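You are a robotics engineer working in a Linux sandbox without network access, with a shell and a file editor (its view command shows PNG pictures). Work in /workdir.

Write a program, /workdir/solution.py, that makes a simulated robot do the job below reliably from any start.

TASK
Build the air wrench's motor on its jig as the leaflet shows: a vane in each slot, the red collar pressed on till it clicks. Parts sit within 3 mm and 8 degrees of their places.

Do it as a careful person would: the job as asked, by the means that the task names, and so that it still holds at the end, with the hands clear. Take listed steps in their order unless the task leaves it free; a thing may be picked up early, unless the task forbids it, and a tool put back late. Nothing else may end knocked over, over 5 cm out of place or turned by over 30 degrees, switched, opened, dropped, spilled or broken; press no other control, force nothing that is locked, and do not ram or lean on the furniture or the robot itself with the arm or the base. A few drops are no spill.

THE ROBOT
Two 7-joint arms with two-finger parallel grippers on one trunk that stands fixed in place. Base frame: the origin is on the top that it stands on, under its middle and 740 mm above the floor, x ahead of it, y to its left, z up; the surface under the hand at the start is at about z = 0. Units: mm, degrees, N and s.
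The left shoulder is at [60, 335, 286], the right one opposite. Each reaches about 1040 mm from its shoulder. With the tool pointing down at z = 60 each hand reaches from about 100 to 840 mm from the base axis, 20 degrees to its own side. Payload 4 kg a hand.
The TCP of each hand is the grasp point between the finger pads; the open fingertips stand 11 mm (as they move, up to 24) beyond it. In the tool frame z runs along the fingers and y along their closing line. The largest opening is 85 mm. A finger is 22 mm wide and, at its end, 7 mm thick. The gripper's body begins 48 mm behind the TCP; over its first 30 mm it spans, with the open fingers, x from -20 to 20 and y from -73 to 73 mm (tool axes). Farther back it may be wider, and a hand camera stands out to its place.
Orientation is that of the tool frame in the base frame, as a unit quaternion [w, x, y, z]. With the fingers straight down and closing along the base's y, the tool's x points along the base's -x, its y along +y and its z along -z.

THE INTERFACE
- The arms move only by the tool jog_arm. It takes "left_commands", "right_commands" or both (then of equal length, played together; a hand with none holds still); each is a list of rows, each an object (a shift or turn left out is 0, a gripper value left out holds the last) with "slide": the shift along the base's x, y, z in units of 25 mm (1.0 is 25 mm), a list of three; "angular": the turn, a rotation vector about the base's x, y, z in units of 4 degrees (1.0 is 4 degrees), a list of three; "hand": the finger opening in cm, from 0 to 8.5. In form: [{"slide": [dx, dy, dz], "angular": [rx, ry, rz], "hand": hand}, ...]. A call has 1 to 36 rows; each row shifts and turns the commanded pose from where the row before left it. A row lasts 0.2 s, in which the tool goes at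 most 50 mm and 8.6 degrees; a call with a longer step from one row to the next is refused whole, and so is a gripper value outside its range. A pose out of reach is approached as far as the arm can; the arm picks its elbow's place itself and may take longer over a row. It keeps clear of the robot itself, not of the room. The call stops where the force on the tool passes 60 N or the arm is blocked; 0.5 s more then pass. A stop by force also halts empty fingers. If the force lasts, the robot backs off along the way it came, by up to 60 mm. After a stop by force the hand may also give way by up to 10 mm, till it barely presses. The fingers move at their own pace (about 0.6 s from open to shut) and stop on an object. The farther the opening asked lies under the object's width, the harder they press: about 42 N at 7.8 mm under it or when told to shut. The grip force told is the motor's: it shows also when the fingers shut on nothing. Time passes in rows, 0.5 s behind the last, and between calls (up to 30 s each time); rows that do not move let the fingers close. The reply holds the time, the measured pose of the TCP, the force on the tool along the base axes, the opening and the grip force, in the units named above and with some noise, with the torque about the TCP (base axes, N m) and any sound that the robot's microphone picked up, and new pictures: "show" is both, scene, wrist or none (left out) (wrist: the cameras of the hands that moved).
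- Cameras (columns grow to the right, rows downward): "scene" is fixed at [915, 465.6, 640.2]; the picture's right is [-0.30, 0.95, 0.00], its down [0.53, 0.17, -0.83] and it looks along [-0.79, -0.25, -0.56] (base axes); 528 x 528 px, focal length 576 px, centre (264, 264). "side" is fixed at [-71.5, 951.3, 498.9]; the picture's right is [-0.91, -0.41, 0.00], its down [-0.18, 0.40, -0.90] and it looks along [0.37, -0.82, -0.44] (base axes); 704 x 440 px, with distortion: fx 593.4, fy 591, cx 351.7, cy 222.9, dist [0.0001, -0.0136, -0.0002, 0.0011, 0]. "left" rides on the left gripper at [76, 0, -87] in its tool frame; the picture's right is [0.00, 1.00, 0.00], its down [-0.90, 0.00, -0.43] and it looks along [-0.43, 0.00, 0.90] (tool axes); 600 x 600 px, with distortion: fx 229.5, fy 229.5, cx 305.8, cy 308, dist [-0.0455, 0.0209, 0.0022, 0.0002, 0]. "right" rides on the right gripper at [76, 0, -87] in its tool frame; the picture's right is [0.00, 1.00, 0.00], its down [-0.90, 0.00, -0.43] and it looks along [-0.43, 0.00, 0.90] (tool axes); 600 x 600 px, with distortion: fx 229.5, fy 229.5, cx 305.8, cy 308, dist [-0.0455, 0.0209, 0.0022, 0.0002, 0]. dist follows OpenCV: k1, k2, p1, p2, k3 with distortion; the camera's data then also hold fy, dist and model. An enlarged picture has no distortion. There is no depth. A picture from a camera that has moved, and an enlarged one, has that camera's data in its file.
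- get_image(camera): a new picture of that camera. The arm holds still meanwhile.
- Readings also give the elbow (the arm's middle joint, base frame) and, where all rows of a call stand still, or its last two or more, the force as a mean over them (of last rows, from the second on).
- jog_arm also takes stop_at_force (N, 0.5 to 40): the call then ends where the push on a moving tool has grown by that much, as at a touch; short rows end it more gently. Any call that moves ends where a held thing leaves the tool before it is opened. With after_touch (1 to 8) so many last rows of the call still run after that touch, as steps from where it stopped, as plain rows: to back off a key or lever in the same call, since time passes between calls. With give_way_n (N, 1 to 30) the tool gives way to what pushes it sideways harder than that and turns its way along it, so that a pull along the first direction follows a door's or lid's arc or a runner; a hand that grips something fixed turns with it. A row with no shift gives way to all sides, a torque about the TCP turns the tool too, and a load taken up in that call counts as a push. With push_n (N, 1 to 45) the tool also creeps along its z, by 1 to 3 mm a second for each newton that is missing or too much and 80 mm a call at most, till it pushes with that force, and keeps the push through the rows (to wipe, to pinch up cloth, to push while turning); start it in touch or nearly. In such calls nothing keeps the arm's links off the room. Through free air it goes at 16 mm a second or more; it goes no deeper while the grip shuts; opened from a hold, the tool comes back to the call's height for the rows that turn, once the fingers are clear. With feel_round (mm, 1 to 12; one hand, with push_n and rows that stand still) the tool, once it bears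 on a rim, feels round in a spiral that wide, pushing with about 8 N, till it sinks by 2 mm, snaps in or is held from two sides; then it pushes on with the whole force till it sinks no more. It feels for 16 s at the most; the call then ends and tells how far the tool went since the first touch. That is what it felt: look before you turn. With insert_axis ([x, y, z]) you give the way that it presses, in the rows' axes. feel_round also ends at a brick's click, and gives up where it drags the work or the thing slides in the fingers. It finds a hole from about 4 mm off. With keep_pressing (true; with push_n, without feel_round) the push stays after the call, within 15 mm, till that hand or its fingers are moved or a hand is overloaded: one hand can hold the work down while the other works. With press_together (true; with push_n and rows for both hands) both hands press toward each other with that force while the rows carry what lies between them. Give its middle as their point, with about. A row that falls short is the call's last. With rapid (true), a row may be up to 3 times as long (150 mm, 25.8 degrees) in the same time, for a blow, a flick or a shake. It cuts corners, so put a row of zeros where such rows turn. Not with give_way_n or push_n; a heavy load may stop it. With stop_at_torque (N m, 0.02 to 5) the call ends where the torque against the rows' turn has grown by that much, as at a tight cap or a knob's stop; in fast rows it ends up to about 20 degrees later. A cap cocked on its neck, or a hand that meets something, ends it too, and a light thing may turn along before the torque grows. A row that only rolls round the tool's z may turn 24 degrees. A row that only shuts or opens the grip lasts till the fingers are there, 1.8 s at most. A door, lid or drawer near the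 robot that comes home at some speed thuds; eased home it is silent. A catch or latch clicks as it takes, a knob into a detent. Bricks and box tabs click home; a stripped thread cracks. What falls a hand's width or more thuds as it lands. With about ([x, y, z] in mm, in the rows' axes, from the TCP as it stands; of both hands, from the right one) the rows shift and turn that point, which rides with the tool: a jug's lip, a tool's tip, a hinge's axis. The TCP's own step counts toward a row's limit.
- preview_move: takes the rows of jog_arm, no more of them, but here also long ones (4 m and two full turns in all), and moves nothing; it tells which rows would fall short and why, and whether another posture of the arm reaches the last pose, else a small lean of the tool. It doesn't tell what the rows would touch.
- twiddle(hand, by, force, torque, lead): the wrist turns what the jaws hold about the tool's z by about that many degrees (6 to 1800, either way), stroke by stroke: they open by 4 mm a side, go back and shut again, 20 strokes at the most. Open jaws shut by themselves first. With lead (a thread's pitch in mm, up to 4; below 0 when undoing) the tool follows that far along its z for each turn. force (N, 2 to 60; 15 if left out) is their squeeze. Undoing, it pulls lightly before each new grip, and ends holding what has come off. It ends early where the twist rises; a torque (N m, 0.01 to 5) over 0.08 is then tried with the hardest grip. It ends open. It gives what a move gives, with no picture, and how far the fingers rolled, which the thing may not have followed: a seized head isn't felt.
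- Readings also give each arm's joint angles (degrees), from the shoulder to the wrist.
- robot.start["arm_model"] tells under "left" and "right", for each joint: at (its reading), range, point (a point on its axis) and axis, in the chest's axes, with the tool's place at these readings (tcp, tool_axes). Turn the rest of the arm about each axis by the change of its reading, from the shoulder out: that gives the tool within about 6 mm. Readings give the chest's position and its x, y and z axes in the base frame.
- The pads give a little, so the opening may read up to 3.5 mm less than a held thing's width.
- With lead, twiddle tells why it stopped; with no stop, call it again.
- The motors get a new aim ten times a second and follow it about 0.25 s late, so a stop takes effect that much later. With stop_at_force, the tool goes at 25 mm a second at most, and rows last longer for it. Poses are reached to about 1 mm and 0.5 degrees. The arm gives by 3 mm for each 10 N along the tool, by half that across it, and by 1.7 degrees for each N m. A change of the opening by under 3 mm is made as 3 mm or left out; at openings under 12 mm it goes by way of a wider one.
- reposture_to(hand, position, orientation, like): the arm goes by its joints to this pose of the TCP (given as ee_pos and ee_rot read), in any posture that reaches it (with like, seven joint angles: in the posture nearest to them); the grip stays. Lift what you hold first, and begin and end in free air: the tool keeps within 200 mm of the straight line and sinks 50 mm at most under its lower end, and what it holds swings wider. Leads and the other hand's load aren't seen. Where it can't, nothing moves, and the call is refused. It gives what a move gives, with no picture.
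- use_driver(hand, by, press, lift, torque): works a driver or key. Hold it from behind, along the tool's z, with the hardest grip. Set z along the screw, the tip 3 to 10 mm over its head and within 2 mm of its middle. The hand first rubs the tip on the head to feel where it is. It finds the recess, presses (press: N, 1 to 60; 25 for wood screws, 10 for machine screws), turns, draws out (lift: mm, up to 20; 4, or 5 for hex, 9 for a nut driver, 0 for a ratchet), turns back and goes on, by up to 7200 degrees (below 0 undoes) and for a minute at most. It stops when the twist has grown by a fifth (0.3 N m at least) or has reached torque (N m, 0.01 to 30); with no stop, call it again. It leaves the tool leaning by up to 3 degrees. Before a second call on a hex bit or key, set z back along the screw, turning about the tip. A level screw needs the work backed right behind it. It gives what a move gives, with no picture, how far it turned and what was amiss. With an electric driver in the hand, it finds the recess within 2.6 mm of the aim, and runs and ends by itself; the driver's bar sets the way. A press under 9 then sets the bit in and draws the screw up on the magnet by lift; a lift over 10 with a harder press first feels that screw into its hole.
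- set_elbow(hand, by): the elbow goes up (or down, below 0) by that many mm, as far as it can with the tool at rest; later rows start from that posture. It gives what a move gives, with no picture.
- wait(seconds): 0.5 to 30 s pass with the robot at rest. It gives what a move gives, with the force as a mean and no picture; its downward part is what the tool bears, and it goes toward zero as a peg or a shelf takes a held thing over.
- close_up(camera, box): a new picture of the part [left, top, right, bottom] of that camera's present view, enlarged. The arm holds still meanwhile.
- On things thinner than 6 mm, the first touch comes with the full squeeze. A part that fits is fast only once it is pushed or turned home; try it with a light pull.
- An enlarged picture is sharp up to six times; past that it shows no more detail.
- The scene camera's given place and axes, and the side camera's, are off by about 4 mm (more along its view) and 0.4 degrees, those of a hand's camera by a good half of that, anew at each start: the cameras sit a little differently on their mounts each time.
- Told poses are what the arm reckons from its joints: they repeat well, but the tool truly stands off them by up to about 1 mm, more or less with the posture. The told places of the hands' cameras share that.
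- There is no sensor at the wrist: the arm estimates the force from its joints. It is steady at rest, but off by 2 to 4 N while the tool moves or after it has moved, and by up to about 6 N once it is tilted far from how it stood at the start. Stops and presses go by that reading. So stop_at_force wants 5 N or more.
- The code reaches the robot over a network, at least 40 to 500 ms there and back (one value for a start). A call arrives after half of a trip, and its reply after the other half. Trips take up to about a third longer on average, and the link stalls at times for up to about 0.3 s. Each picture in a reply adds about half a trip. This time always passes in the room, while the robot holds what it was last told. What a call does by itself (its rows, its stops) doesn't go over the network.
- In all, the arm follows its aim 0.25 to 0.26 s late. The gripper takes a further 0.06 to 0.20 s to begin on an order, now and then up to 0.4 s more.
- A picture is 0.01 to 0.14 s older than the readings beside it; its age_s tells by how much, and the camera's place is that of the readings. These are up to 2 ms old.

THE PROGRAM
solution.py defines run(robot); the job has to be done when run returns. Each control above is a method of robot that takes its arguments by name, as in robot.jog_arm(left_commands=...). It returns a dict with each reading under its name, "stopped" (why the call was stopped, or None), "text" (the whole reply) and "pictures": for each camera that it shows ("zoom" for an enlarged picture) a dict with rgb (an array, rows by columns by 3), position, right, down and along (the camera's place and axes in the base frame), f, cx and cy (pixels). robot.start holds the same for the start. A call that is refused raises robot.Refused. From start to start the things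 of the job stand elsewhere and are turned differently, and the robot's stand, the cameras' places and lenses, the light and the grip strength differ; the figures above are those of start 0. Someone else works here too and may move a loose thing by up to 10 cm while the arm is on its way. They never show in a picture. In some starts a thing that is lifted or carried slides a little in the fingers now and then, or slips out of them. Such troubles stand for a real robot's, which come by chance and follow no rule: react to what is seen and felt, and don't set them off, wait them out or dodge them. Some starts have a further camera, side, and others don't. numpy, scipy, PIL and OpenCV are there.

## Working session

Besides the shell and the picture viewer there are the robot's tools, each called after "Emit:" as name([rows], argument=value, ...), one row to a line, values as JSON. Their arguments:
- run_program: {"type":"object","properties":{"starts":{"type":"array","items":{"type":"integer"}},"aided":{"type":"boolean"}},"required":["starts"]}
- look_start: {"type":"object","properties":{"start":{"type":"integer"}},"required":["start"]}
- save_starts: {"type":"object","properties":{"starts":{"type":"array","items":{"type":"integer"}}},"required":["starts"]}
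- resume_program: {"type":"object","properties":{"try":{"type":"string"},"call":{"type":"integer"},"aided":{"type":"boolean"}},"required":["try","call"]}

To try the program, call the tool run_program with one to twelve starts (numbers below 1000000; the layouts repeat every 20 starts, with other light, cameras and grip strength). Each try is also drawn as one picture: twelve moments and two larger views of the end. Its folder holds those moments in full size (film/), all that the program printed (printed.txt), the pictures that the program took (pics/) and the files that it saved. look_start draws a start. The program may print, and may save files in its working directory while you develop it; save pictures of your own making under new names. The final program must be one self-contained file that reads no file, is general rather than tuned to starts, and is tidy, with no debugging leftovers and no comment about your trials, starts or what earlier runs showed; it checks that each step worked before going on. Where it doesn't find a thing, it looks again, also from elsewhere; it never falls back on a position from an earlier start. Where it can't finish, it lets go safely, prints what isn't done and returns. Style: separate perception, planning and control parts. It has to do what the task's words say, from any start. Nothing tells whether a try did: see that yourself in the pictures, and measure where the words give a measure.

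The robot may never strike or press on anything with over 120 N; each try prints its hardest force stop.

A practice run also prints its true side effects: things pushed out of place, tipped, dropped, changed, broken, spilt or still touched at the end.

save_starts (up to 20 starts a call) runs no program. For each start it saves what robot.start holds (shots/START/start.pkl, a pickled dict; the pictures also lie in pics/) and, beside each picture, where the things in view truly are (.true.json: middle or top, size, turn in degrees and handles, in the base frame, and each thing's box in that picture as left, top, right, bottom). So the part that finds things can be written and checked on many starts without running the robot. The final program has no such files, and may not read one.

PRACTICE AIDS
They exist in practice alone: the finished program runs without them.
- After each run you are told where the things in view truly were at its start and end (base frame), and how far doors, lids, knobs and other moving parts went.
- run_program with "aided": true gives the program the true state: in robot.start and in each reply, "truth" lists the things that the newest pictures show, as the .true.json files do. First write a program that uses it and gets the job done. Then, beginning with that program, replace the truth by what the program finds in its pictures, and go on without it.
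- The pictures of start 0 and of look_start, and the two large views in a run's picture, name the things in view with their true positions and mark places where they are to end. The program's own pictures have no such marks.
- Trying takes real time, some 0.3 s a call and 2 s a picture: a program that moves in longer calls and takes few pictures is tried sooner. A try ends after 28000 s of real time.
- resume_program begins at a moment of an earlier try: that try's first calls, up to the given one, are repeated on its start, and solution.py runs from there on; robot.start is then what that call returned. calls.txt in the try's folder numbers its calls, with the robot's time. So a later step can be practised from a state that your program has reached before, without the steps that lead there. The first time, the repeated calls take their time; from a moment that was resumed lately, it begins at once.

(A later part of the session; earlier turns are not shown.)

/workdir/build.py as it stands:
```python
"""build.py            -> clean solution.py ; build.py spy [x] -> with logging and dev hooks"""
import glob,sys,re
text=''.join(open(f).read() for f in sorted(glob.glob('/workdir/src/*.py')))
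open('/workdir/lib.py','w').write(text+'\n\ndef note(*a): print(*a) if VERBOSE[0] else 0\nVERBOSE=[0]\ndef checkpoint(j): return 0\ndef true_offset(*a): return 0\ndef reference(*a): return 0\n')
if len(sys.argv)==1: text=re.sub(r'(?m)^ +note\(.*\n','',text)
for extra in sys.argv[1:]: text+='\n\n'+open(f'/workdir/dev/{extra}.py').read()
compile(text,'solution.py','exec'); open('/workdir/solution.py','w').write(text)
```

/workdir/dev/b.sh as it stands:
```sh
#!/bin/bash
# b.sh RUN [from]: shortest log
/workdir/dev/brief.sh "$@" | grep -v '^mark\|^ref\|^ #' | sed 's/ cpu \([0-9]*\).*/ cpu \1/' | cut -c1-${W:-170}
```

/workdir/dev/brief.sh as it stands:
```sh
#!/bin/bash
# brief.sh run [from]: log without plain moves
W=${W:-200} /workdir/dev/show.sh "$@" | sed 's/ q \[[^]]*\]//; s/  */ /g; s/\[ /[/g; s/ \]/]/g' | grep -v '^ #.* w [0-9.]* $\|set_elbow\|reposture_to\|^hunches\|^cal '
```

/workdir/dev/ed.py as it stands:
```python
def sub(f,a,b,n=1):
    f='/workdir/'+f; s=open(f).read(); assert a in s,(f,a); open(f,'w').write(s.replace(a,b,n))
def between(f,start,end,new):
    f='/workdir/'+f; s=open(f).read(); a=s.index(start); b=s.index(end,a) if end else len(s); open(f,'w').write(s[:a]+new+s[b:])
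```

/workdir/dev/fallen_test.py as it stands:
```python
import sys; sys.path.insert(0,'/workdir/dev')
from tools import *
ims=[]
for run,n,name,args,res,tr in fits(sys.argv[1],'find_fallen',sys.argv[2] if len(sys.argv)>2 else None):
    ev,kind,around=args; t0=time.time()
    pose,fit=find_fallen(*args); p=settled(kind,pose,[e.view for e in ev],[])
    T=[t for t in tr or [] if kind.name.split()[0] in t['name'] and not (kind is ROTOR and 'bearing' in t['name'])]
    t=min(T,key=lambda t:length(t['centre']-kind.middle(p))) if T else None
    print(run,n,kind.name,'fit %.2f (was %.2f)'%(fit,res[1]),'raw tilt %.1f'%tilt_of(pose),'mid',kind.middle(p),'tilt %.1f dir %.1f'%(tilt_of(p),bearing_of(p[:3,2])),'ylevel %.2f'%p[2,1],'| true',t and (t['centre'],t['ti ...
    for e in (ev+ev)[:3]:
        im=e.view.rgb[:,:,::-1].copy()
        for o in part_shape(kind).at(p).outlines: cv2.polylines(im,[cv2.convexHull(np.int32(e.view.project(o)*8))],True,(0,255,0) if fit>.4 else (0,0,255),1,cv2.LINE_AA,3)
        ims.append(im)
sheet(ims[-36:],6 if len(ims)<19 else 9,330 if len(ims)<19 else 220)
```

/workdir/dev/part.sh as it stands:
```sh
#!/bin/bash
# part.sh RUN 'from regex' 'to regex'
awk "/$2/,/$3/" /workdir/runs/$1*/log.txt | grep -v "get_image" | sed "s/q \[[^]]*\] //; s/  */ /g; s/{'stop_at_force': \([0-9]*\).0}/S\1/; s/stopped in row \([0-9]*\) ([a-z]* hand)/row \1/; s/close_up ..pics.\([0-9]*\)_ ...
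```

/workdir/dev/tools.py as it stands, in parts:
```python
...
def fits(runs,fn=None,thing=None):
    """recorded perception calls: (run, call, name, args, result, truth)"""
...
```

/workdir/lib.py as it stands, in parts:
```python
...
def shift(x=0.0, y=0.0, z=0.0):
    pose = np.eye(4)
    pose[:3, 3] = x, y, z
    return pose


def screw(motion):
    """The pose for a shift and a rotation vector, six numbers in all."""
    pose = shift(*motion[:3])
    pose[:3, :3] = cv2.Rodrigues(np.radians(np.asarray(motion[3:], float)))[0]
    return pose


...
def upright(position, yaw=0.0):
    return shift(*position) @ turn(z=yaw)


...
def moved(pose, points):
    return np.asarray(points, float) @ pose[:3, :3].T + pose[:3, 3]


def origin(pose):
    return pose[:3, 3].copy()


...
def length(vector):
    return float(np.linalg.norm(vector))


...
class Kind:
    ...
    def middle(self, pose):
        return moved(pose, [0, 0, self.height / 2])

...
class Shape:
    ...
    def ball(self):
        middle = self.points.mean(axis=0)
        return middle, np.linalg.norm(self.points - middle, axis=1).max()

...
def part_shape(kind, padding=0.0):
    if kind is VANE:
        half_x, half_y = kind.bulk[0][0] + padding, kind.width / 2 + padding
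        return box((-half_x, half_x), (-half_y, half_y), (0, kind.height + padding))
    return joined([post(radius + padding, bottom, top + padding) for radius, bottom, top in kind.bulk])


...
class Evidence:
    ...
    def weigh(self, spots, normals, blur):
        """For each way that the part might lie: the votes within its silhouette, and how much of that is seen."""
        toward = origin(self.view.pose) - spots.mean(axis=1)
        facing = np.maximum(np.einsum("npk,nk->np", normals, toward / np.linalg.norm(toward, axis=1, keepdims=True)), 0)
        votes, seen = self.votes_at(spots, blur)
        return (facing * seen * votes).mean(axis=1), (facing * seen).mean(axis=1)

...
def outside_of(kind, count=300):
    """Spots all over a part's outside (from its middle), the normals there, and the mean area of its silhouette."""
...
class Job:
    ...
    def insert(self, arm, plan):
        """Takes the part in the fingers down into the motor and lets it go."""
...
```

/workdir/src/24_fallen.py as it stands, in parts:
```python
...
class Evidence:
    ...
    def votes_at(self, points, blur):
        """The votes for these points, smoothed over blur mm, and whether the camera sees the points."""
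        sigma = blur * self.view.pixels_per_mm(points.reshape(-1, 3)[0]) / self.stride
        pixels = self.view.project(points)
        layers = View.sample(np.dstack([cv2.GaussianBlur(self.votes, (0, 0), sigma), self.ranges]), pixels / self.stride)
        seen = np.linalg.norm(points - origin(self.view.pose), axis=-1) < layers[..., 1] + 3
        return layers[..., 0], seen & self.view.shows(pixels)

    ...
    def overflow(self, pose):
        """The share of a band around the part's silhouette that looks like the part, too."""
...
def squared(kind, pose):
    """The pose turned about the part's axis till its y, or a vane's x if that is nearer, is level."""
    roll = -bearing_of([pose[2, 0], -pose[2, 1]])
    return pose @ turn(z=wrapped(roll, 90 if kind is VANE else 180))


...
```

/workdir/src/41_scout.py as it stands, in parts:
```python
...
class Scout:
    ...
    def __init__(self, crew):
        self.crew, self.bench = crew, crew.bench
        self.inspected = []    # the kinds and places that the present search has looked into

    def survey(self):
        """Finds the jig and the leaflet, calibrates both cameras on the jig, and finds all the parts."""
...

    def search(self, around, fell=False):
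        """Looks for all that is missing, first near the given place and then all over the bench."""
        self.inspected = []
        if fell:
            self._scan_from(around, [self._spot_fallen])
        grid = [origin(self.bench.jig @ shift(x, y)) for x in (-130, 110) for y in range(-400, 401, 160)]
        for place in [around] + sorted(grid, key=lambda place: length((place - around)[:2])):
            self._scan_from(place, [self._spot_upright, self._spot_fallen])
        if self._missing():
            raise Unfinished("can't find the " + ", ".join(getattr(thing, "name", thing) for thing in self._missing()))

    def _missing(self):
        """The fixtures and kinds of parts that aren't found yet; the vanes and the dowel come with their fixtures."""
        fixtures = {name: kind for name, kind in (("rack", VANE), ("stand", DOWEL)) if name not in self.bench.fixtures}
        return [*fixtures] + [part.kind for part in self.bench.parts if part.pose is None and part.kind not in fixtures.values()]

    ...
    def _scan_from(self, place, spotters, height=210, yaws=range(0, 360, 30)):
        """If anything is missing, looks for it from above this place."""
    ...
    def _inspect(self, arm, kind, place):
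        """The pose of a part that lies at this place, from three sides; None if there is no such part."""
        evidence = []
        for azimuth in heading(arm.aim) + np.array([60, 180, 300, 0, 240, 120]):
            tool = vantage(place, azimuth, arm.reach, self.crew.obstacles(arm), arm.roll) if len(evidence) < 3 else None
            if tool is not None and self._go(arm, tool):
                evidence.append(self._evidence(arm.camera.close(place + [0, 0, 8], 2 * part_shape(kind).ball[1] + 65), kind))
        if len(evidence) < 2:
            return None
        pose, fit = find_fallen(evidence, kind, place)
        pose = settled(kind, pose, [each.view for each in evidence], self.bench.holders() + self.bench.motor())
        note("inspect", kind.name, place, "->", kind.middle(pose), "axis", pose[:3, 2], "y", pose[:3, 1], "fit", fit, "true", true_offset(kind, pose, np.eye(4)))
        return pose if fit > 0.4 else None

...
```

```bash
cd /workdir && sed -i 's/\[e.view for e in ev\],\[\])/[e.view for e in ev],[POLE_SHAPE])/' dev/fallen_test.py && python3 dev/fallen_test.py '03[45]' | cut -c1-200; (python3 dev/plan_test.py plain 0 1 2 3 4 5 6 7 8 9 > /tmp/p1 &  python3 dev/plan_test.py plain 10 11 12 13 14 15 16 17 18 19 > /tmp/p2; wait); cat /tmp/p1 /tmp/p2 | sed 's/vane://g'
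```

```text
034_start1 231 vane fit 0.76 (was 0.76) raw tilt 174.4 mid [ 251.04 -109.43   29.5 ] tilt 0.0 dir 0.0 ylevel 0.00 | true ([251.0, -109.0, 30.0], 5, -90.0) 1.9s
034_start1 306 vane fit 0.81 (was 0.81) raw tilt 89.9 mid [294.18 -42.36   1.5 ] tilt 90.0 dir 101.4 ylevel 1.00 | true ([294.0, -42.0, 2.0], 90, -168.0) 2.0s
034_start1 373 vane fit 0.84 (was 0.84) raw tilt 89.9 mid [ 389.4  -117.49    1.5 ] tilt 90.0 dir 30.5 ylevel 1.00 | true ([389.0, -118.0, 2.0], 90, 121.0) 2.0s
034_start1 448 vane fit 0.83 (was 0.83) raw tilt 89.6 mid [260.29  89.84   1.5 ] tilt 90.0 dir -175.0 ylevel 1.00 | true ([261.0, 90.0, 2.0], 90, 96.0) 1.9s
034_start1 472 vane fit 0.62 (was 0.60) raw tilt 89.9 mid [261.62  97.41   1.5 ] tilt 90.0 dir 175.3 ylevel 1.00 | true ([262.0, 98.0, 2.0], 90, 86.0) 1.9s
034_start1 499 vane fit 0.84 (was 0.84) raw tilt 90.1 mid [ 375.33 -119.67    1.5 ] tilt 90.0 dir -16.3 ylevel -1.00 | true ([376.0, -120.0, 2.0], 90, 74.0) 2.0s
034_start1 572 vane fit 0.83 (was 0.83) raw tilt 90.0 mid [177.5  118.06   1.5 ] tilt 90.0 dir 97.9 ylevel -1.00 | true ([177.0, 118.0, 2.0], 90, 9.0) 2.1s
034_start1 609 vane fit 0.82 (was 0.83) raw tilt 89.9 mid [375.41 -93.51   1.5 ] tilt 90.0 dir -90.4 ylevel 1.00 | true ([375.0, -93.0, 2.0], 90, 0.0) 2.1s
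035_start7 333 vane fit 0.32 (was 0.32) raw tilt 11.2 mid [ 251.24 -107.81   40.74] tilt 11.2 dir 60.2 ylevel 0.19 | true ([250.0, -110.0, 30.0], 1, -90.0) 2.1s
035_start7 361 vane fit 0.21 (was 0.23) raw tilt 94.9 mid [284.72 159.82  84.3 ] tilt 90.0 dir -61.4 ylevel -1.00 | true ([285.0, 166.0, 67.0], 0, -29.0) 2.2s
0 dowe:l3 bron:l17 roto:l1 cyli:l4 l25 l25 l9 l9 r9 r8 allo:r4 bear:r15/l20,20 coll:r8 5s
1 dowe:l2 bron:r12 roto:r12/l20,20 cyli:r2 r23 r23 r6 r9 r6 r8 allo:l6 bear:l4 coll:l17/l10,10 5s
2 dowe:l2 bron:l20/l20,20 roto:r14/l20,20 cyli:r3 r23 r23 r6 r9 r6 r8 allo:r4 bear:r4 coll:r5 5s
3 dowe:r2 bron:l12 roto:l0 cyli:r9 r24 r25 l12 l8 l9 l7 allo:r8 bear:r4 coll:l22/l30,30 5s
4 dowe:r2 bron:r20/l20,20 roto:r0 cyli:r13/l10,10 r23 r23 r7 l11 l11 l8 allo:l5 bear:l4 coll:l6 5s
5 dowe:r2 bron:l23/l20,20 roto:l0 cyli:r13/l10,10 r24 r25 l12 l8 l9 l7 allo:l6 bear:l4 coll:l5 5s
6 dowe:r2 bron:r13 roto:r0 cyli:r4 r24 r25 l12 l8 l9 l7 allo:l6 bear:l4 coll:l6 5s
7 dowe:l2 bron:r18/l20,20 roto:r0 cyli:r3 r23 r23 r6 r9 r6 r8 allo:r4 bear:r7 coll:r5 5s
8 dowe:l3 bron:l20/l30,30B roto:l1 cyli:l4 l25 l25 l9 l9 r9 r8 allo:r5 bear:r14/l20,20 coll:r6 5s
9 dowe:r2 bron:l20/l20,20 roto:l0 cyli:r7 r24 r25 l12 l8 l9 l7 allo:l9 bear:l4 coll:l5 5s
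10 dowe:l2 bron:r15 roto:l4 cyli:l3 l24 l24 r8 r9 r6 r8 allo:r6 bear:r16/l20,20 coll:r5 5s
11 dowe:l2 bron:l21/l30,30B roto:l2 cyli:l3 l24 l24 r8 r9 r6 r8 allo:r4 bear:r5 coll:l7 5s
12 dowe:l2 bron:l10 roto:l0 cyli:l5 r26 r24 r7 r8 r9 r7 allo:r4 bear:l7 coll:l13/l10,10 6s
13 dowe:l2 bron:r12 roto:r12/l20,20 cyli:r3 r23 r23 r6 r9 r6 r8 allo:r4 bear:r4 coll:r7 5s
14 dowe:r2 bron:r10 roto:r10/l10,10 cyli:r2 r24 r25 l12 l8 l9 l7 allo:l7 bear:l14/l20,20 coll:r7 5s
15 dowe:r2 bron:l19/l20,20 roto:r5 cyli:r4 r24 r25 l12 l8 l9 l7 allo:l4 bear:l14/l20,20 coll:l7 5s
16 dowe:r2 bron:l27/l30,30B roto:r3 cyli:r4 r24 r25 l12 l8 l9 l7 allo:l15/l10,10 bear:l13/l10,10 coll:l6 5s
17 dowe:r2 bron:r10 roto:r2 cyli:r9/l10,10 r24 r25 l12 l8 l9 l7 allo:r25/l30,30 bear:r5 coll:r6 5s
18 dowe:l2 bron:r12 roto:l9/l45,45B cyli:r18/l20,20 r23 r23 r6 r9 r6 r8 allo:r11/l10,10 bear:r4 coll:r5 6s
19 dowe:r2 bron:r20/l20,20 roto:r0 cyli:r19/l20,20 r24 r25 l12 l8 l9 l7 allo:l4 bear:l4 coll:l14/l10,10 6s
```

```bash
cd /workdir && cat > /tmp/a.py <<'E'
import sys; sys.path.insert(0,'dev')
from tools import *
for run,n,name,args,res,tr in fits('035_start7','find_fallen'):
    ev,kind,around=args
    spots,normals,_=outside_of(kind)
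    for pose in (res[0],upright([249.9,-109.5,8],90),upright([249.9,-109.5,12],90),upright([249.9,-109.5,16],90),upright([249.9,-109.5,19],90)):
        P=moved(pose,spots+[0,0,kind.height/2])[None]; N=(normals@pose[:3,:3].T)[None]
        print(kind.middle(pose),[np.round(np.sum([e.weigh(P,N,b) for e in ev],axis=0).ravel(),3) for b in (2.5,1.2,.5)])
    break
E
python3 /tmp/a.py
```

```text
[ 251.24 -107.72   40.67] [array([-0.  ,  0.57]), array([0.13, 0.57]), array([0.2 , 0.57])]
[ 249.9 -109.5   29.5] [array([0.1 , 0.43]), array([0.24, 0.43]), array([0.31, 0.43])]
[ 249.9 -109.5   33.5] [array([0.06, 0.48]), array([0.18, 0.48]), array([0.24, 0.48])]
[ 249.9 -109.5   37.5] [array([0.01, 0.54]), array([0.13, 0.54]), array([0.18, 0.54])]
[ 249.9 -109.5   40.5] [array([-0.01,  0.56]), array([0.12, 0.56]), array([0.19, 0.56])]
```

```bash
cd /workdir && cat > /tmp/a.py <<'E'
import sys; sys.path.insert(0,'dev')
from tools import *
for run,n,name,args,res,tr in fits('035_start7','find_fallen'):
    ev,kind,around=args
    spots,normals,_=outside_of(kind)
    for pose in [res[0]@shift(z=-d) for d in (0,2,5,8,11,14)]:
        P=moved(pose,spots+[0,0,kind.height/2])[None]; N=(normals@pose[:3,:3].T)[None]
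        print(kind.middle(pose),[np.round(np.sum([e.weigh(P,N,b) for e in ev],axis=0).ravel(),3) for b in (2.5,1.2,.5)])
    break
E
python3 /tmp/a.py
```

```text
[ 251.24 -107.72   40.67] [array([-0.  ,  0.57]), array([0.13, 0.57]), array([0.2 , 0.57])]
[ 251.05 -108.04   38.71] [array([-0.01,  0.59]), array([0.12, 0.59]), array([0.17, 0.59])]
[ 250.76 -108.53   35.77] [array([0.  , 0.56]), array([0.11, 0.56]), array([0.15, 0.56])]
[ 250.47 -109.03   32.82] [array([0.03, 0.51]), array([0.13, 0.51]), array([0.17, 0.51])]
[ 250.18 -109.52   29.87] [array([0.06, 0.47]), array([0.15, 0.47]), array([0.18, 0.47])]
[ 249.89 -110.01   26.93] [array([0.07, 0.44]), array([0.17, 0.44]), array([0.19, 0.44])]
```

```bash
cd /workdir && cat > /tmp/e.py <<'E'
import sys; sys.path.insert(0,'dev')
from ed import *
f='src/24_fallen.py'
between(f,'def find_fallen(','def squared(','''def breed(evidence, kind, middles, turns, patience, rng):
    """The best pose that can be bred from these, with its votes and with how much of it is seen.

    The best poses of each round are shaken, ever more gently, to give the next. So that none wins by
    hiding, being seen counts for itself at first, and the longer the greater the patience.
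    """
    spots, normals, _ = outside_of(kind)
    size, count = np.linalg.norm(spots, axis=1).max(), 900
    for shake in np.geomspace(5.0, 0.25, 16):
        matrices = turns.as_matrix().transpose(0, 2, 1)
        offsets = spots @ matrices
        middles[:, 2] = np.maximum(middles[:, 2], 0.2 - offsets[..., 2].min(axis=1))
        weighed = [each.weigh(offsets + middles[:, None], normals @ matrices, max(0.5, shake / 2)) for each in evidence]
        votes, seen = np.sum(weighed, axis=0)
        best = np.argsort(-votes - min(0.9, patience * shake) * seen)[:40]
        pose = screw([*middles[best[0]], *turns[best[0]].as_rotvec(degrees=True)]) @ shift(z=-kind.height / 2)
        parents = rng.choice(best, count)
        vigour = shake * rng.uniform(0.2, 1.0, (count, 1)) ** 2
        lengthwise = kind.height / 6 * rng.normal(size=(count, 1)) * (rng.random((count, 1)) < 0.15)    # an end may be hidden
        middles = middles[parents] + vigour * rng.normal(size=(count, 3)) + lengthwise * matrices[parents, 2]
        spin = vigour * rng.normal(size=(count, 3)) / [size, size, max(kind.bulk)[0]] * 2
        flip = np.outer(rng.random(count) < 0.1 * (not kind.reversible), [np.pi, 0, 0])
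        turns = turns[parents] * Rotation.from_rotvec(spin) * Rotation.from_rotvec(flip)
    return pose, votes[best[0]], seen[best[0]]


def find_fallen(evidence, kind, around):
    """The part's pose near this place that agrees best with all the evidence, and how well (0 to 1)."""
    rng, size, blur = np.random.default_rng(0), part_shape(kind).ball[1], np.sqrt(outside_of(kind)[2]) / 4
    cloud = around + rng.uniform(-1, 1, (60000, 3)) * [size + 20, size + 20, size + 45]
    cloud = cloud[cloud[:, 2] > 0]
    shares = [np.where(seen, (votes + 1) / 2, 0.1) for votes, seen in (each.votes_at(cloud, blur) for each in evidence)]
    middles = cloud[rng.choice(np.argsort(-np.prod(shares, axis=0))[:60], 5000)]
    anyhow = rng.normal(size=(len(middles), 4))
    standing = anyhow * [0.03, 0.03, 1, 1]    # it may have dropped back into a hole
    pose, votes, seen = max((breed(evidence, kind, middles.copy(), Rotation.from_quat(turns), patience, rng)
                             for turns, patience in ((anyhow, 0.5), (standing, 0.12))), key=lambda each: each[1])
    return pose, votes / (seen + 0.03) - max(each.overflow(pose) for each in evidence)


''')
E
python3 /tmp/e.py && python3 build.py spy && python3 dev/fallen_test.py '03[45]' | cut -c1-200
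```

```text
034_start1 231 vane fit 0.76 (was 0.76) raw tilt 174.4 mid [ 251.02 -109.38   29.5 ] tilt 0.0 dir 0.0 ylevel 0.00 | true ([251.0, -109.0, 30.0], 5, -90.0) 3.9s
034_start1 306 vane fit 0.81 (was 0.81) raw tilt 89.8 mid [294.25 -42.39   1.5 ] tilt 90.0 dir 101.2 ylevel 1.00 | true ([294.0, -42.0, 2.0], 90, -168.0) 4.0s
034_start1 373 vane fit 0.84 (was 0.84) raw tilt 89.9 mid [ 388.9  -117.88    1.5 ] tilt 90.0 dir -149.0 ylevel 1.00 | true ([389.0, -118.0, 2.0], 90, 121.0) 4.2s
034_start1 448 vane fit 0.83 (was 0.83) raw tilt 90.0 mid [260.23  89.77   1.5 ] tilt 90.0 dir -175.0 ylevel 1.00 | true ([261.0, 90.0, 2.0], 90, 96.0) 3.9s
034_start1 472 vane fit 0.62 (was 0.60) raw tilt 89.9 mid [262.4   97.65   1.5 ] tilt 90.0 dir -5.8 ylevel 1.00 | true ([262.0, 98.0, 2.0], 90, 86.0) 4.0s
034_start1 499 vane fit 0.84 (was 0.84) raw tilt 89.9 mid [ 375.36 -119.69    1.5 ] tilt 90.0 dir 163.3 ylevel 1.00 | true ([376.0, -120.0, 2.0], 90, 74.0) 4.3s
034_start1 572 vane fit 0.84 (was 0.83) raw tilt 89.8 mid [177.51 118.57   1.5 ] tilt 90.0 dir 97.9 ylevel 1.00 | true ([177.0, 118.0, 2.0], 90, 9.0) 4.2s
034_start1 609 vane fit 0.82 (was 0.83) raw tilt 90.1 mid [375.41 -93.51   1.5 ] tilt 90.0 dir 89.7 ylevel -1.00 | true ([375.0, -93.0, 2.0], 90, 0.0) 4.2s
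035_start7 333 vane fit 0.69 (was 0.32) raw tilt 1.3 mid [ 249.76 -109.51   29.5 ] tilt 0.0 dir 0.0 ylevel 0.00 | true ([250.0, -110.0, 30.0], 1, -90.0) 4.1s
035_start7 361 vane fit 0.18 (was 0.23) raw tilt 54.3 mid [300.71 161.28  76.14] tilt 54.3 dir -109.9 ylevel 0.00 | true ([305.0, 166.0, 67.0], 0, -151.0) 4.1s
```

```bash
cd /workdir && cat > /tmp/e.py <<'E'
import sys; sys.path.insert(0,'dev')
from ed import *
f='src/41_scout.py'
between(f,'    def search(','        if self._missing():\n            raise','''    def search(self, around, fell=False):
        """Looks for all that is missing, first near the given place and then all over the bench.

        If that fails it looks once more, from other places and content with less.
        """
        for self.least_fit, xs, farthest in ((0.4, (-130, 110), 400), (0.22, (-220, 0, 200), 480)):
            self.inspected = []
            if fell:
                self._scan_from(around, [self._spot_fallen])
            grid = [origin(self.bench.jig @ shift(x, y)) for x in xs for y in range(-farthest, farthest + 1, 160)]
            for place in [around] + sorted(grid, key=lambda place: length((place - around)[:2])):
                self._scan_from(place, [self._spot_upright, self._spot_fallen])
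''')
sub(f,'''has looked into
''','''has looked into
        self.least_fit = 0.0   # how well it wants a fallen part to fit the pictures
''')
sub(f,"if fit > 0.4 else None","if fit > self.least_fit else None")
E
python3 /tmp/e.py && python3 build.py spy
```

```text
(no output)
```

Emit:
run_program(starts=[10,11,12,13,14,18], aided=true)

```text
start 10: the program ran to its end; ended at 683 s after 434 calls; force stops 0; side effects: none; picture: runs/036_start10/film.png
truly, at the start (base frame, mm): long dowel middle [365.0, 310.0, 54.0], turned -90.0 degrees; bronze end plate middle [179.0, 251.0, 8.0], turned 120.0 degrees; slotted rotor middle [296.0, 421.0, 40.0], turned -145.0 degrees; motor cylinder middle [348.0, 254.0, 24.0], turned -55.0 degrees; fibre vane middle [250.0, 40.0, 30.0], turned -90.0 degrees; fibre vane middle [250.0, 10.0, 30.0], turned -90.0 degrees; fibre vane middle [250.0, -20.0, 30.0], turned -90.0 degrees; fibre vane middle [250.0, -50.0, 30.0], turned -90.0 degrees; fibre vane middle [250.0, -80.0, 30.0], turned -90.0 degrees; fibre vane middle [250.0, -110.0, 30.0], turned -90.0 degrees; alloy end plate middle [308.0, -226.0, 6.0], turned -60.0 degrees; rotor bearing middle [82.0, -83.0, 4.0], turned -100.0 degrees; snap collar middle [405.0, 161.0, 5.0], turned -160.0 degrees; leaflet middle [574.0, 128.0, 133.0], turned -95.0 degrees
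truly, at the end (base frame, mm): long dowel middle [318.0, 160.0, 60.0], turned -120.0 degrees; bronze end plate middle [295.0, 159.0, 38.0], turned -88.0 degrees; slotted rotor middle [295.0, 159.0, 73.0], turned 151.0 degrees; motor cylinder middle [295.0, 159.0, 66.0], turned -88.0 degrees; fibre vane middle [305.0, 165.0, 67.0], turned -149.0 degrees; fibre vane middle [305.0, 154.0, 67.0], turned -28.0 degrees; fibre vane middle [295.0, 172.0, 67.0], turned -89.0 degrees; fibre vane middle [295.0, 148.0, 67.0], turned 91.0 degrees; fibre vane middle [284.0, 165.0, 67.0], turned -31.0 degrees; fibre vane middle [285.0, 154.0, 67.0], turned 33.0 degrees; alloy end plate middle [295.0, 159.0, 95.0], turned -90.0 degrees; rotor bearing middle [295.0, 159.0, 97.0], turned -100.0 degrees; snap collar middle [295.0, 159.0, 106.0], turned -160.0 degrees
The motor is built.

start 11: the program ran to its end; ended at 765 s after 492 calls; force stops 0; side effects: none; picture: runs/036_start11/film.png
truly, at the start (base frame, mm): long dowel middle [365.0, 310.0, 54.0], turned -90.0 degrees; bronze end plate middle [146.0, 410.0, 8.0], turned -166.0 degrees; slotted rotor middle [291.0, 263.0, 40.0], turned 126.0 degrees; motor cylinder middle [429.0, 180.0, 24.0], turned 92.0 degrees; fibre vane middle [250.0, 40.0, 30.0], turned -90.0 degrees; fibre vane middle [250.0, 10.0, 30.0], turned -90.0 degrees; fibre vane middle [250.0, -20.0, 30.0], turned -90.0 degrees; fibre vane middle [250.0, -50.0, 30.0], turned -90.0 degrees; fibre vane middle [250.0, -80.0, 30.0], turned -90.0 degrees; fibre vane middle [250.0, -110.0, 30.0], turned -90.0 degrees; alloy end plate middle [390.0, 59.0, 6.0], turned -171.0 degrees; rotor bearing middle [174.0, -80.0, 4.0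], turned 42.0 degrees; snap collar middle [245.0, -215.0, 5.0], turned -98.0 degrees; leaflet middle [585.0, 174.0, 133.0], turned -90.0 degrees; tool oil tin middle [657.0, -400.0, 55.0], turned -76.0 degrees
truly, at the end (base frame, mm): long dowel middle [318.0, 161.0, 60.0], turned -120.0 degrees; bronze end plate middle [295.0, 160.0, 38.0], turned -89.0 degrees; slotted rotor middle [295.0, 160.0, 73.0], turned 101.0 degrees; motor cylinder middle [376.0, -79.0, 24.0], turned -74.0 degrees; fibre vane middle [250.0, 40.0, 30.0], turned -90.0 degrees; fibre vane middle [250.0, 10.0, 30.0], turned -90.0 degrees; fibre vane middle [250.0, -20.0, 30.0], turned -90.0 degrees; fibre vane middle [250.0, -50.0, 30.0], turned -90.0 degrees; fibre vane middle [250.0, -80.0, 30.0], turned -90.0 degrees; fibre vane middle [250.0, -110.0, 30.0], turned -90.0 degrees; alloy end plate middle [390.0, 59.0, 6.0], turned -171.0 degrees; rotor bearing middle [174.0, -80.0, 4.0], turned 42.0 degrees; snap collar middle [245.0, -215.0, 5.0], turned -98.0 degrees
cylinder: it slipped out of the fingers
cylinder: the fingers didn't close on it
cylinder: it has slid too far in the fingers
cylinder: it didn't go in
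cylinder: it didn't go in
cylinder: it didn't go in
cylinder: it didn't go in
cylinder: it didn't go in
cylinder: it sticks on its way down
cylinder: it didn't go in
cylinder: it didn't go in
cylinder: it didn't go in
cylinder: it didn't go in
cylinder: it didn't go in
Stopped: the cylinder won't go in.
Not built in: cylinder, vane, vane, vane, vane, vane, vane, alloy end plate, bearing, collar.

start 12: the program ran to its end; ended at 55 s after 43 calls; force stops 0; side effects: none; picture: runs/036_start12/film.png
truly, at the start (base frame, mm): long dowel middle [251.0, -18.0, 54.0], turned -45.0 degrees; bronze end plate middle [352.0, -46.0, 8.0], turned 177.0 degrees; slotted rotor middle [241.0, -148.0, 40.0], turned 45.0 degrees; motor cylinder middle [405.0, -138.0, 24.0], turned -175.0 degrees; fibre vane middle [361.0, -290.0, 30.0], turned -45.0 degrees; fibre vane middle [382.0, -311.0, 30.0], turned -45.0 degrees; fibre vane middle [403.0, -332.0, 30.0], turned -45.0 degrees; fibre vane middle [424.0, -354.0, 30.0], turned -45.0 degrees; fibre vane middle [445.0, -375.0, 30.0], turned -45.0 degrees; fibre vane middle [467.0, -396.0, 30.0], turned -45.0 degrees; alloy end plate middle [348.0, -522.0, 6.0], turned 167.0 degrees; rotor bearing middle [290.0, -268.0, 4.0], turned 132.0 degrees; snap collar middle [300.0, -377.0, 5.0], turned 132.0 degrees; leaflet middle [532.0, 31.0, 133.0], turned -46.0 degrees
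truly, at the end (base frame, mm): long dowel middle [251.0, -18.0, 54.0], turned -45.0 degrees; bronze end plate middle [352.0, -46.0, 8.0], turned 177.0 degrees; slotted rotor middle [241.0, -148.0, 40.0], turned 45.0 degrees; motor cylinder middle [405.0, -138.0, 24.0], turned -175.0 degrees; fibre vane middle [361.0, -290.0, 30.0], turned -45.0 degrees; fibre vane middle [382.0, -311.0, 30.0], turned -45.0 degrees; fibre vane middle [403.0, -332.0, 30.0], turned -45.0 degrees; fibre vane middle [424.0, -354.0, 30.0], turned -45.0 degrees; fibre vane middle [445.0, -375.0, 30.0], turned -45.0 degrees; fibre vane middle [467.0, -396.0, 30.0], turned -45.0 degrees; alloy end plate middle [348.0, -522.0, 6.0], turned 167.0 degrees; rotor bearing middle [290.0, -268.0, 4.0], turned 132.0 degrees; snap collar middle [300.0, -377.0, 5.0], turned 132.0 degrees
Stopped: there is no room to park the left arm.
Stopped: there is no room to park the left arm.
Not built in: dowel, bronze end plate, rotor, cylinder, vane, vane, vane, vane, vane, vane, alloy end plate, bearing, collar.

start 13: the program ran to its end; ended at 703 s after 496 calls; force stops 0; side effects: none; picture: runs/036_start13/film.png
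truly, at the start (base frame, mm): long dowel middle [365.0, 310.0, 54.0], turned -90.0 degrees; bronze end plate middle [245.0, 287.0, 8.0], turned -148.0 degrees; slotted rotor middle [231.0, 447.0, 40.0], turned -66.0 degrees; motor cylinder middle [137.0, 92.0, 24.0], turned -59.0 degrees; fibre vane middle [250.0, 40.0, 30.0], turned -90.0 degrees; fibre vane middle [250.0, 10.0, 30.0], turned -90.0 degrees; fibre vane middle [250.0, -20.0, 30.0], turned -90.0 degrees; fibre vane middle [250.0, -50.0, 30.0], turned -90.0 degrees; fibre vane middle [250.0, -80.0, 30.0], turned -90.0 degrees; fibre vane middle [250.0, -110.0, 30.0], turned -90.0 degrees; alloy end plate middle [361.0, -141.0, 6.0], turned 115.0 degrees; rotor bearing middle [389.0, 29.0, 4.0], turned -66.0 degrees; snap collar middle [144.0, 183.0, 5.0], turned 59.0 degrees; leaflet middle [583.0, 63.0, 133.0], turned -91.0 degrees
truly, at the end (base frame, mm): long dowel middle [318.0, 160.0, 60.0], turned -120.0 degrees; bronze end plate middle [295.0, 160.0, 38.0], turned -90.0 degrees; slotted rotor middle [295.0, 160.0, 73.0], turned 150.0 degrees; motor cylinder middle [296.0, 160.0, 66.0], turned -91.0 degrees; fibre vane middle [305.0, 165.0, 67.0], turned -151.0 degrees; fibre vane middle [306.0, 154.0, 67.0], turned -30.0 degrees; fibre vane middle [295.0, 171.0, 67.0], turned -91.0 degrees; fibre vane middle [295.0, 148.0, 67.0], turned 88.0 degrees; fibre vane middle [286.0, 166.0, 67.0], turned -31.0 degrees; fibre vane middle [286.0, 154.0, 67.0], turned 30.0 degrees; alloy end plate middle [295.0, 159.0, 95.0], turned -90.0 degrees; rotor bearing middle [295.0, 160.0, 97.0], turned -45.0 degrees; snap collar middle [295.0, 160.0, 106.0], turned 44.0 degrees
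rotor: it slipped out of the fingers
rotor: the right arm didn't get through: out of reach
vane: it slipped out of the fingers
The motor is built.

start 14: the program ran to its end; ended at 723 s after 484 calls; force stops 0; side effects: none; picture: runs/036_start14/film.png
truly, at the start (base frame, mm): long dowel middle [315.0, 160.0, 54.0], turned -90.0 degrees; bronze end plate middle [159.0, 164.0, 8.0], turned -140.0 degrees; slotted rotor middle [100.0, 12.0, 40.0], turned -116.0 degrees; motor cylinder middle [361.0, -34.0, 24.0], turned -47.0 degrees; fibre vane middle [200.0, -110.0, 30.0], turned -90.0 degrees; fibre vane middle [200.0, -140.0, 30.0], turned -90.0 degrees; fibre vane middle [200.0, -170.0, 30.0], turned -90.0 degrees; fibre vane middle [200.0, -200.0, 30.0], turned -90.0 degrees; fibre vane middle [200.0, -230.0, 30.0], turned -90.0 degrees; fibre vane middle [200.0, -260.0, 30.0], turned -90.0 degrees; alloy end plate middle [150.0, 54.0, 6.0], turned -96.0 degrees; rotor bearing middle [105.0, -214.0, 4.0], turned 165.0 degrees; snap collar middle [383.0, -325.0, 5.0], turned 45.0 degrees; leaflet middle [532.0, -81.0, 133.0], turned -88.0 degrees; tool oil tin middle [607.0, -550.0, 55.0], turned -76.0 degrees
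truly, at the end (base frame, mm): long dowel middle [268.0, 11.0, 60.0], turned -90.0 degrees; bronze end plate middle [245.0, 10.0, 38.0], turned -90.0 degrees; slotted rotor middle [245.0, 11.0, 73.0], turned -150.0 degrees; motor cylinder middle [325.0, -151.0, 24.0], turned -175.0 degrees; fibre vane middle [200.0, -110.0, 30.0], turned -90.0 degrees; fibre vane middle [200.0, -140.0, 30.0], turned -90.0 degrees; fibre vane middle [200.0, -170.0, 30.0], turned -90.0 degrees; fibre vane middle [200.0, -200.0, 30.0], turned -90.0 degrees; fibre vane middle [200.0, -230.0, 30.0], turned -90.0 degrees; fibre vane middle [200.0, -260.0, 30.0], turned -90.0 degrees; alloy end plate middle [150.0, 54.0, 6.0], turned -96.0 degrees; rotor bearing middle [105.0, -214.0, 4.0], turned 165.0 degrees; snap collar middle [383.0, -325.0, 5.0], turned 45.0 degrees
cylinder: it slipped out of the fingers
cylinder: it isn't where it was
cylinder: it isn't where it was
cylinder: it isn't where it was
cylinder: it isn't where it was
cylinder: it isn't where it was
cylinder: it isn't where it was
cylinder: it isn't where it was
cylinder: it isn't where it was
cylinder: it isn't where it was
Stopped: the cylinder won't go in.
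Not built in: cylinder, vane, vane, vane, vane, vane, vane, alloy end plate, bearing, collar.

start 18: the program ran to its end; ended at 1428 s after 1008 calls; force stops 0; side effects: none; picture: runs/036_start18/film.png
truly, at the start (base frame, mm): long dowel middle [365.0, 310.0, 54.0], turned -90.0 degrees; bronze end plate middle [280.0, 293.0, 8.0], turned 109.0 degrees; slotted rotor middle [444.0, 400.0, 16.0], turned 88.0 degrees; motor cylinder middle [61.0, 222.0, 24.0], turned 8.0 degrees; fibre vane middle [250.0, 40.0, 30.0], turned -90.0 degrees; fibre vane middle [250.0, 10.0, 30.0], turned -90.0 degrees; fibre vane middle [250.0, -20.0, 30.0], turned -90.0 degrees; fibre vane middle [250.0, -50.0, 30.0], turned -90.0 degrees; fibre vane middle [250.0, -80.0, 30.0], turned -90.0 degrees; fibre vane middle [250.0, -110.0, 30.0], turned -90.0 degrees; alloy end plate middle [112.0, 109.0, 6.0], turned 25.0 degrees; rotor bearing middle [393.0, 225.0, 4.0], turned 118.0 degrees; snap collar middle [412.0, 176.0, 5.0], turned -149.0 degrees; leaflet middle [585.0, 226.0, 133.0], turned -96.0 degrees
truly, at the end (base frame, mm): long dowel middle [317.0, 161.0, 60.0], turned -115.0 degrees; bronze end plate middle [295.0, 160.0, 38.0], turned -90.0 degrees; slotted rotor middle [295.0, 161.0, 73.0], turned 108.0 degrees; motor cylinder middle [375.0, -41.0, 24.0], turned 83.0 degrees; fibre vane middle [250.0, 40.0, 30.0], turned -90.0 degrees; fibre vane middle [250.0, 10.0, 30.0], turned -90.0 degrees; fibre vane middle [250.0, -20.0, 30.0], turned -90.0 degrees; fibre vane middle [250.0, -50.0, 30.0], turned -90.0 degrees; fibre vane middle [250.0, -80.0, 30.0], turned -90.0 degrees; fibre vane middle [250.0, -110.0, 30.0], turned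 -90.0 degrees; alloy end plate middle [112.0, 109.0, 6.0], turned 25.0 degrees; rotor bearing middle [393.0, 225.0, 4.0], turned 118.0 degrees; snap collar middle [412.0, 176.0, 5.0], turned -149.0 degrees
rotor: the fingers didn't close on it
the right arm has no way there
the right arm has no way there
the right arm has no way there
the right arm has no way there
the right arm has no way there
the right arm has no way there
the right arm has no way there
the right arm has no way there
rotor: the fingers didn't close on it
the right arm has no way there
the right arm has no way there
the right arm has no way there
rotor: it isn't where it was
the right arm has no way there
the right arm has no way there
rotor: it isn't where it was
the right arm has no way there
rotor: it isn't where it was
the right arm has no way there
the right arm has no way there
rotor: it isn't where it was
the right arm has no way there
the right arm has no way there
the right arm has no way there
the right arm has no way there
the right arm has no way there
the right arm has no way there
the right arm has no way there
the right arm has no way there
the right arm has no way there
the right arm has no way there
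the right arm has no way there
the right arm has no way there
the right arm has no way there
the right arm has no way there
the right arm has no way there
cylinder: it slipped out of the fingers
cylinder: it isn't where it was
cylinder: it slipped out of the fingers
cylinder: it slipped out of the fingers
cylinder: it isn't where it was
cylinder: it didn't go in
cylinder: it didn't go in
cylinder: it didn't go in
cylinder: it slipped out of the fingers
cylinder: it isn't where it was
cylinder: it didn't go in
Stopped: the cylinder won't go in.
Not built in: cylinder, vane, vane, vane, vane, vane, vane, alloy end plate, bearing, collar.
```

```bash
cd /workdir && for s in 11 14 18; do echo "--- $s"; dev/part.sh 036_start$s '== cylinder' 'xxx' | grep -v " pic " | head -14 | cut -c1-170 | tail -13; done; echo; W=200 dev/b.sh 036_start11 | awk '/== cylinder/,0' | sed 's/ dow(.*//' | head -48
```

```text
--- 11
plan left 3.1 lean 0 0 width 58 72.0 goal [294.62 160.48 42. ] 0
 #170 t262.6 l n12 7.2 [429.0, 180.9, 152.3] F [-0.5, 0.0, 2.4] g 0.0 w 72.5 
 #171 t263.9 l n3 [428.5, 180.5, 76.3] F [1.7, 0.2, 0.3] g 0.1 w 72.5 
confirm [428.6 181.17 0. ] -178.5 was [428.82 180.84 0. ] -176.64 fit 0.66 colours 1.0
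 #174 t266.2 l n4 [428.5, 180.9, 68.4] F [1.0, -0.5, 1.2] g 0.1 w 72.5 
 #175 t268.8 l n9 S7 [428.5, 181.2, 44.7] F [1.2, 1.1, 1.9] g 0.0 w 72.5 
 #176 t270.5 l n1 0.0 [428.7, 180.8, 44.9] F [1.6, 0.4, 2.5] g 42.6 w 58.1 
ref None
 #177 t272.0 l n4 [428.3, 181.5, 65.1] F [1.0, 0.6, -3.0] g 42.9 w 58.1 
 #179 t275.2 l n26 [385.1, 193.6, 77.0] F [0.7, 0.5, -0.2] g 21.0 w 0.0 row 10: the held thing left the tool; the commanded pose is now the measured one 
SETBACK it slipped out of the fingers
 #180 t276.8 l n1 6.7 [385.1, 193.6, 76.9] F [0.6, 0.5, -0.3] g 0.0 w 67.2 
== cylinder 0.0 @180 cpu 12 dow(23,-0,60 y-30 t0) bro(0,-0,38 y1 t0) rot(0,-1,73 y-180 t0)
--- 14
plan right 2.4 lean 0 0 width 58 72.0 goal [244.79 9.94 42. ] 0
 #140 t182.0 r n19 7.2 [360.5, -33.6, 150.7] F [-1.3, 1.1, -1.4] g 0.1 w 72.4 
 #141 t183.2 r n3 [360.4, -33.2, 75.1] F [-0.3, 0.8, -0.5] g 0.0 w 72.4 
confirm [359.92 -33.37 0. ] 42.62 was [360.54 -33.46 0. ] 44.41 fit 0.69 colours 1.0
 #144 t184.9 r n4 [359.8, -33.7, 67.4] F [-0.2, 1.6, 0.2] g 0.1 w 72.4 
 #145 t187.3 r n9 S7 [360.1, -33.0, 43.9] F [-0.2, 0.5, 0.0] g 0.0 w 72.4 
 #146 t188.8 r n1 0.0 [360.0, -33.1, 43.9] F [-1.0, -0.1, 1.4] g 44.6 w 58.0 
ref None
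 #147 t190.1 r n4 [359.5, -34.0, 63.4] F [-0.5, 2.5, -6.3] g 44.6 w 58.0 
 #149 t192.4 r n9 [274.2, -43.7, 123.9] F [-0.2, 1.4, -0.1] g 0.3 w 5.2 row 7: the held thing left the tool; the commanded pose is now the measured one 
SETBACK it slipped out of the fingers
 #150 t193.8 r n1 6.7 [274.2, -43.7, 124.1] F [-0.1, 1.5, -0.1] g 0.0 w 66.8 
== cylinder 0.0 @150 cpu 9 dow(23,1,60 y0 t0) bro(0,0,38 y0 t0) rot(0,1,73 y-60 t0)
--- 18
plan right 15.4 lean 20 20 width 58 72.0 goal [294.48 159.53 42. ] 0
 #590 t803.1 r n22 7.2 [66.1, 218.7, 153.1] F [-2.3, 1.3, 1.7] g 0.0 w 72.4 
 #591 t804.2 r n3 [66.5, 218.6, 79.0] F [-1.7, 2.0, 0.5] g 0.1 w 72.4 
confirm [ 60.44 221.97 0. ] -261.3 was [ 61.5 222.4 0. ] -263.52 fit 0.67 colours 1.0
 #594 t805.8 r n4 [65.5, 218.5, 71.0] F [-2.0, 0.9, 1.6] g 0.1 w 72.4 
 #595 t808.2 r n9 S7 [65.7, 218.8, 46.5] F [-2.1, 1.1, 1.3] g 0.2 w 72.4 
 #596 t809.8 r n1 0.0 [65.6, 218.6, 46.4] F [-2.7, 0.7, 2.1] g 33.5 w 57.0 
ref None
 #597 t811.1 r n4 [66.2, 218.5, 66.1] F [-2.3, 1.2, -4.0] g 33.7 w 57.0 
 #599 t816.4 r n23 [234.2, 113.7, 168.2] F [-2.7, 1.1, 1.4] g 21.6 w 0.0 row 23: the held thing left the tool; the commanded pose is now the measured one 
SETBACK it slipped out of the fingers
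 #600 t817.8 r n1 6.7 [234.3, 113.2, 167.8] F [-2.8, 0.6, 1.2] g 0.0 w 67.2 
== cylinder 0.0 @600 cpu 116 dow(24,2,60 y-25 t2) bro(1,0,38 y0 t0) rot(1,1,73 y-162 t0)

== cylinder 0.0 @168 cpu 11
plan left 3.1 lean 0 0 width 58 72.0 goal [294.62 160.48 42.] 0
confirm [428.6 181.17 0.] -178.5 was [428.82 180.84 0.] -176.64 fit 0.66 colours 1.0
SETBACK it slipped out of the fingers
== cylinder 0.0 @180 cpu 12
suspects [('cylin',[366.0,202.0,0.0])]
inspect cylinder [366.42 201.5 0.] -> [378.85 192.7 29.] axis [-0.41 0.91 0.] y [0.91 0.41 -0.] fit 0.68 true ([3.2,2.3,-5.0],0)
plan right 10.1 lean 55 35 width 58 72.0 goal [373.33 -79.94 0.] 0
put down [375.71 -79.38 0.1] 0 lean 35
lowered [375.75 -79.42 7.44] [375.71 -79.38 0.1]
== cylinder 0.0 @212 cpu 18
plan right 4.5 lean 0 0 width 58 72.0 goal [294.99 160.36 42.] 0
confirm [372.6 -85.97 0.1] -237.54 was [375.71 -79.38 0.1] -239.84 fit 0.62 colours 1.0
SETBACK the fingers didn't close on it
== cylinder 0.0 @221 cpu 19
suspects [('cylin',[353.0,-112.0,-0.0])]
inspect cylinder [352.87 -111.89 -0.] -> [358.63 -107.34 29.] axis [-0.89 0.46 0.] y [0.46 0.89 -0.] fit 0.66 true ([1.4,-1.7,-0.0],90)
plan right 5.1 lean 45 45 width 58 72.0 goal [375.64 -79.42 0.] 0
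put down [375.6 -79.45 0.06] 0 lean 45
lowered [375.14 -79.78 -1.46] [375.6 -79.45 0.06]
== cylinder 0.0 @250 cpu 25
plan right 4.6 lean 0 0 width 58 72.0 goal [294.99 160.36 42.] 0
confirm [375.67 -79.76 0.06] -245.95 was [375.6 -79.45 0.06] -239.84 fit 0.61 colours 1.0
hold [-0.7 -0.11 46.43] moved [-0.05 -0.11 1.89] [-0.32 -0.12 -4.] fit 0.84 true ([0.7,0.0,-0.5],180) tilt 0.2
SETBACK it has slid too far in the fingers
== cylinder 0.0 @263 cpu 26
put down [375.58 -79.42 0.08] 0 lean 0
lowered [375.71 -79.7 15.57] [375.58 -79.42 0.08]
== cylinder 0.0 @269 cpu 27
plan right 2.0 lean 0 0 width 58 72.0 goal [294.99 160.36 42.] 0
confirm [375.99 -80.31 0.08] -5.42 was [375.58 -79.42 0.08] 0.16 fit 0.73 colours 1.0
hold [-1.22 0.03 45.88] moved [-1.55 0.03 1.56] [-0.05 -0.92 0.64] fit 0.85 true ([-0.2,0.4,-1.0],180) tilt 0.85
hold [-1.25 -0.11 45.94] moved [-0.03 -0.14 0.06] [0.13 -0.05 -1.15] fit 0.85 true ([0.0,0.1,-1.0],179) tilt 0.46
SETBACK it didn't go in
== cylinder 0.0 @291 cpu 29
hold [-1.27 -0.34 46.22] moved [-0.02 -0.23 0.28] [0.15 -0.05 2.61] fit 0.83 true ([-0.1,-0.1,-1.0],179) tilt 0.22
hold [-1.2 0.08 45.76] moved [0.06 0.42 -0.46] [0.01 0.14 -2.39] fit 0.88 true ([-0.3,0.1,-0.9],179) tilt 0.2
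SETBACK it didn't go in
== cylinder 0.0 @304 cpu 29
hold [-1.31 -0.37 45.67] moved [-0.1 -0.45 -0.09] [0.02 -0.2 -1.25] fit 0.8 true ([0.9,-0.7,-1.7],179) tilt 0.07
hold [-1.2 0.32 45.75] moved [0.11 0.69 0.08] [-0.37 0.21 0.58] fit 0.85 true ([-0.3,-0.7,-1.0],178) tilt 0.88
SETBACK it didn't go in
== cylinder 0.0 @317 cpu 30
put down [375.5 -79.42 0.18] 0 lean 1
lowered [375.59 -79.35 -0.86] [375.5 -79.42 0.18]
== cylinder 0.0 @323 cpu 31
plan right 2.0 lean 0 0 width 58 72.0 goal [294.99 160.36 42.] 0
confirm [375.56 -78.26 0.18] -1.43 was [375.5 -79.42 0.18] 0.16 fit 0.7 colours 1.0
```

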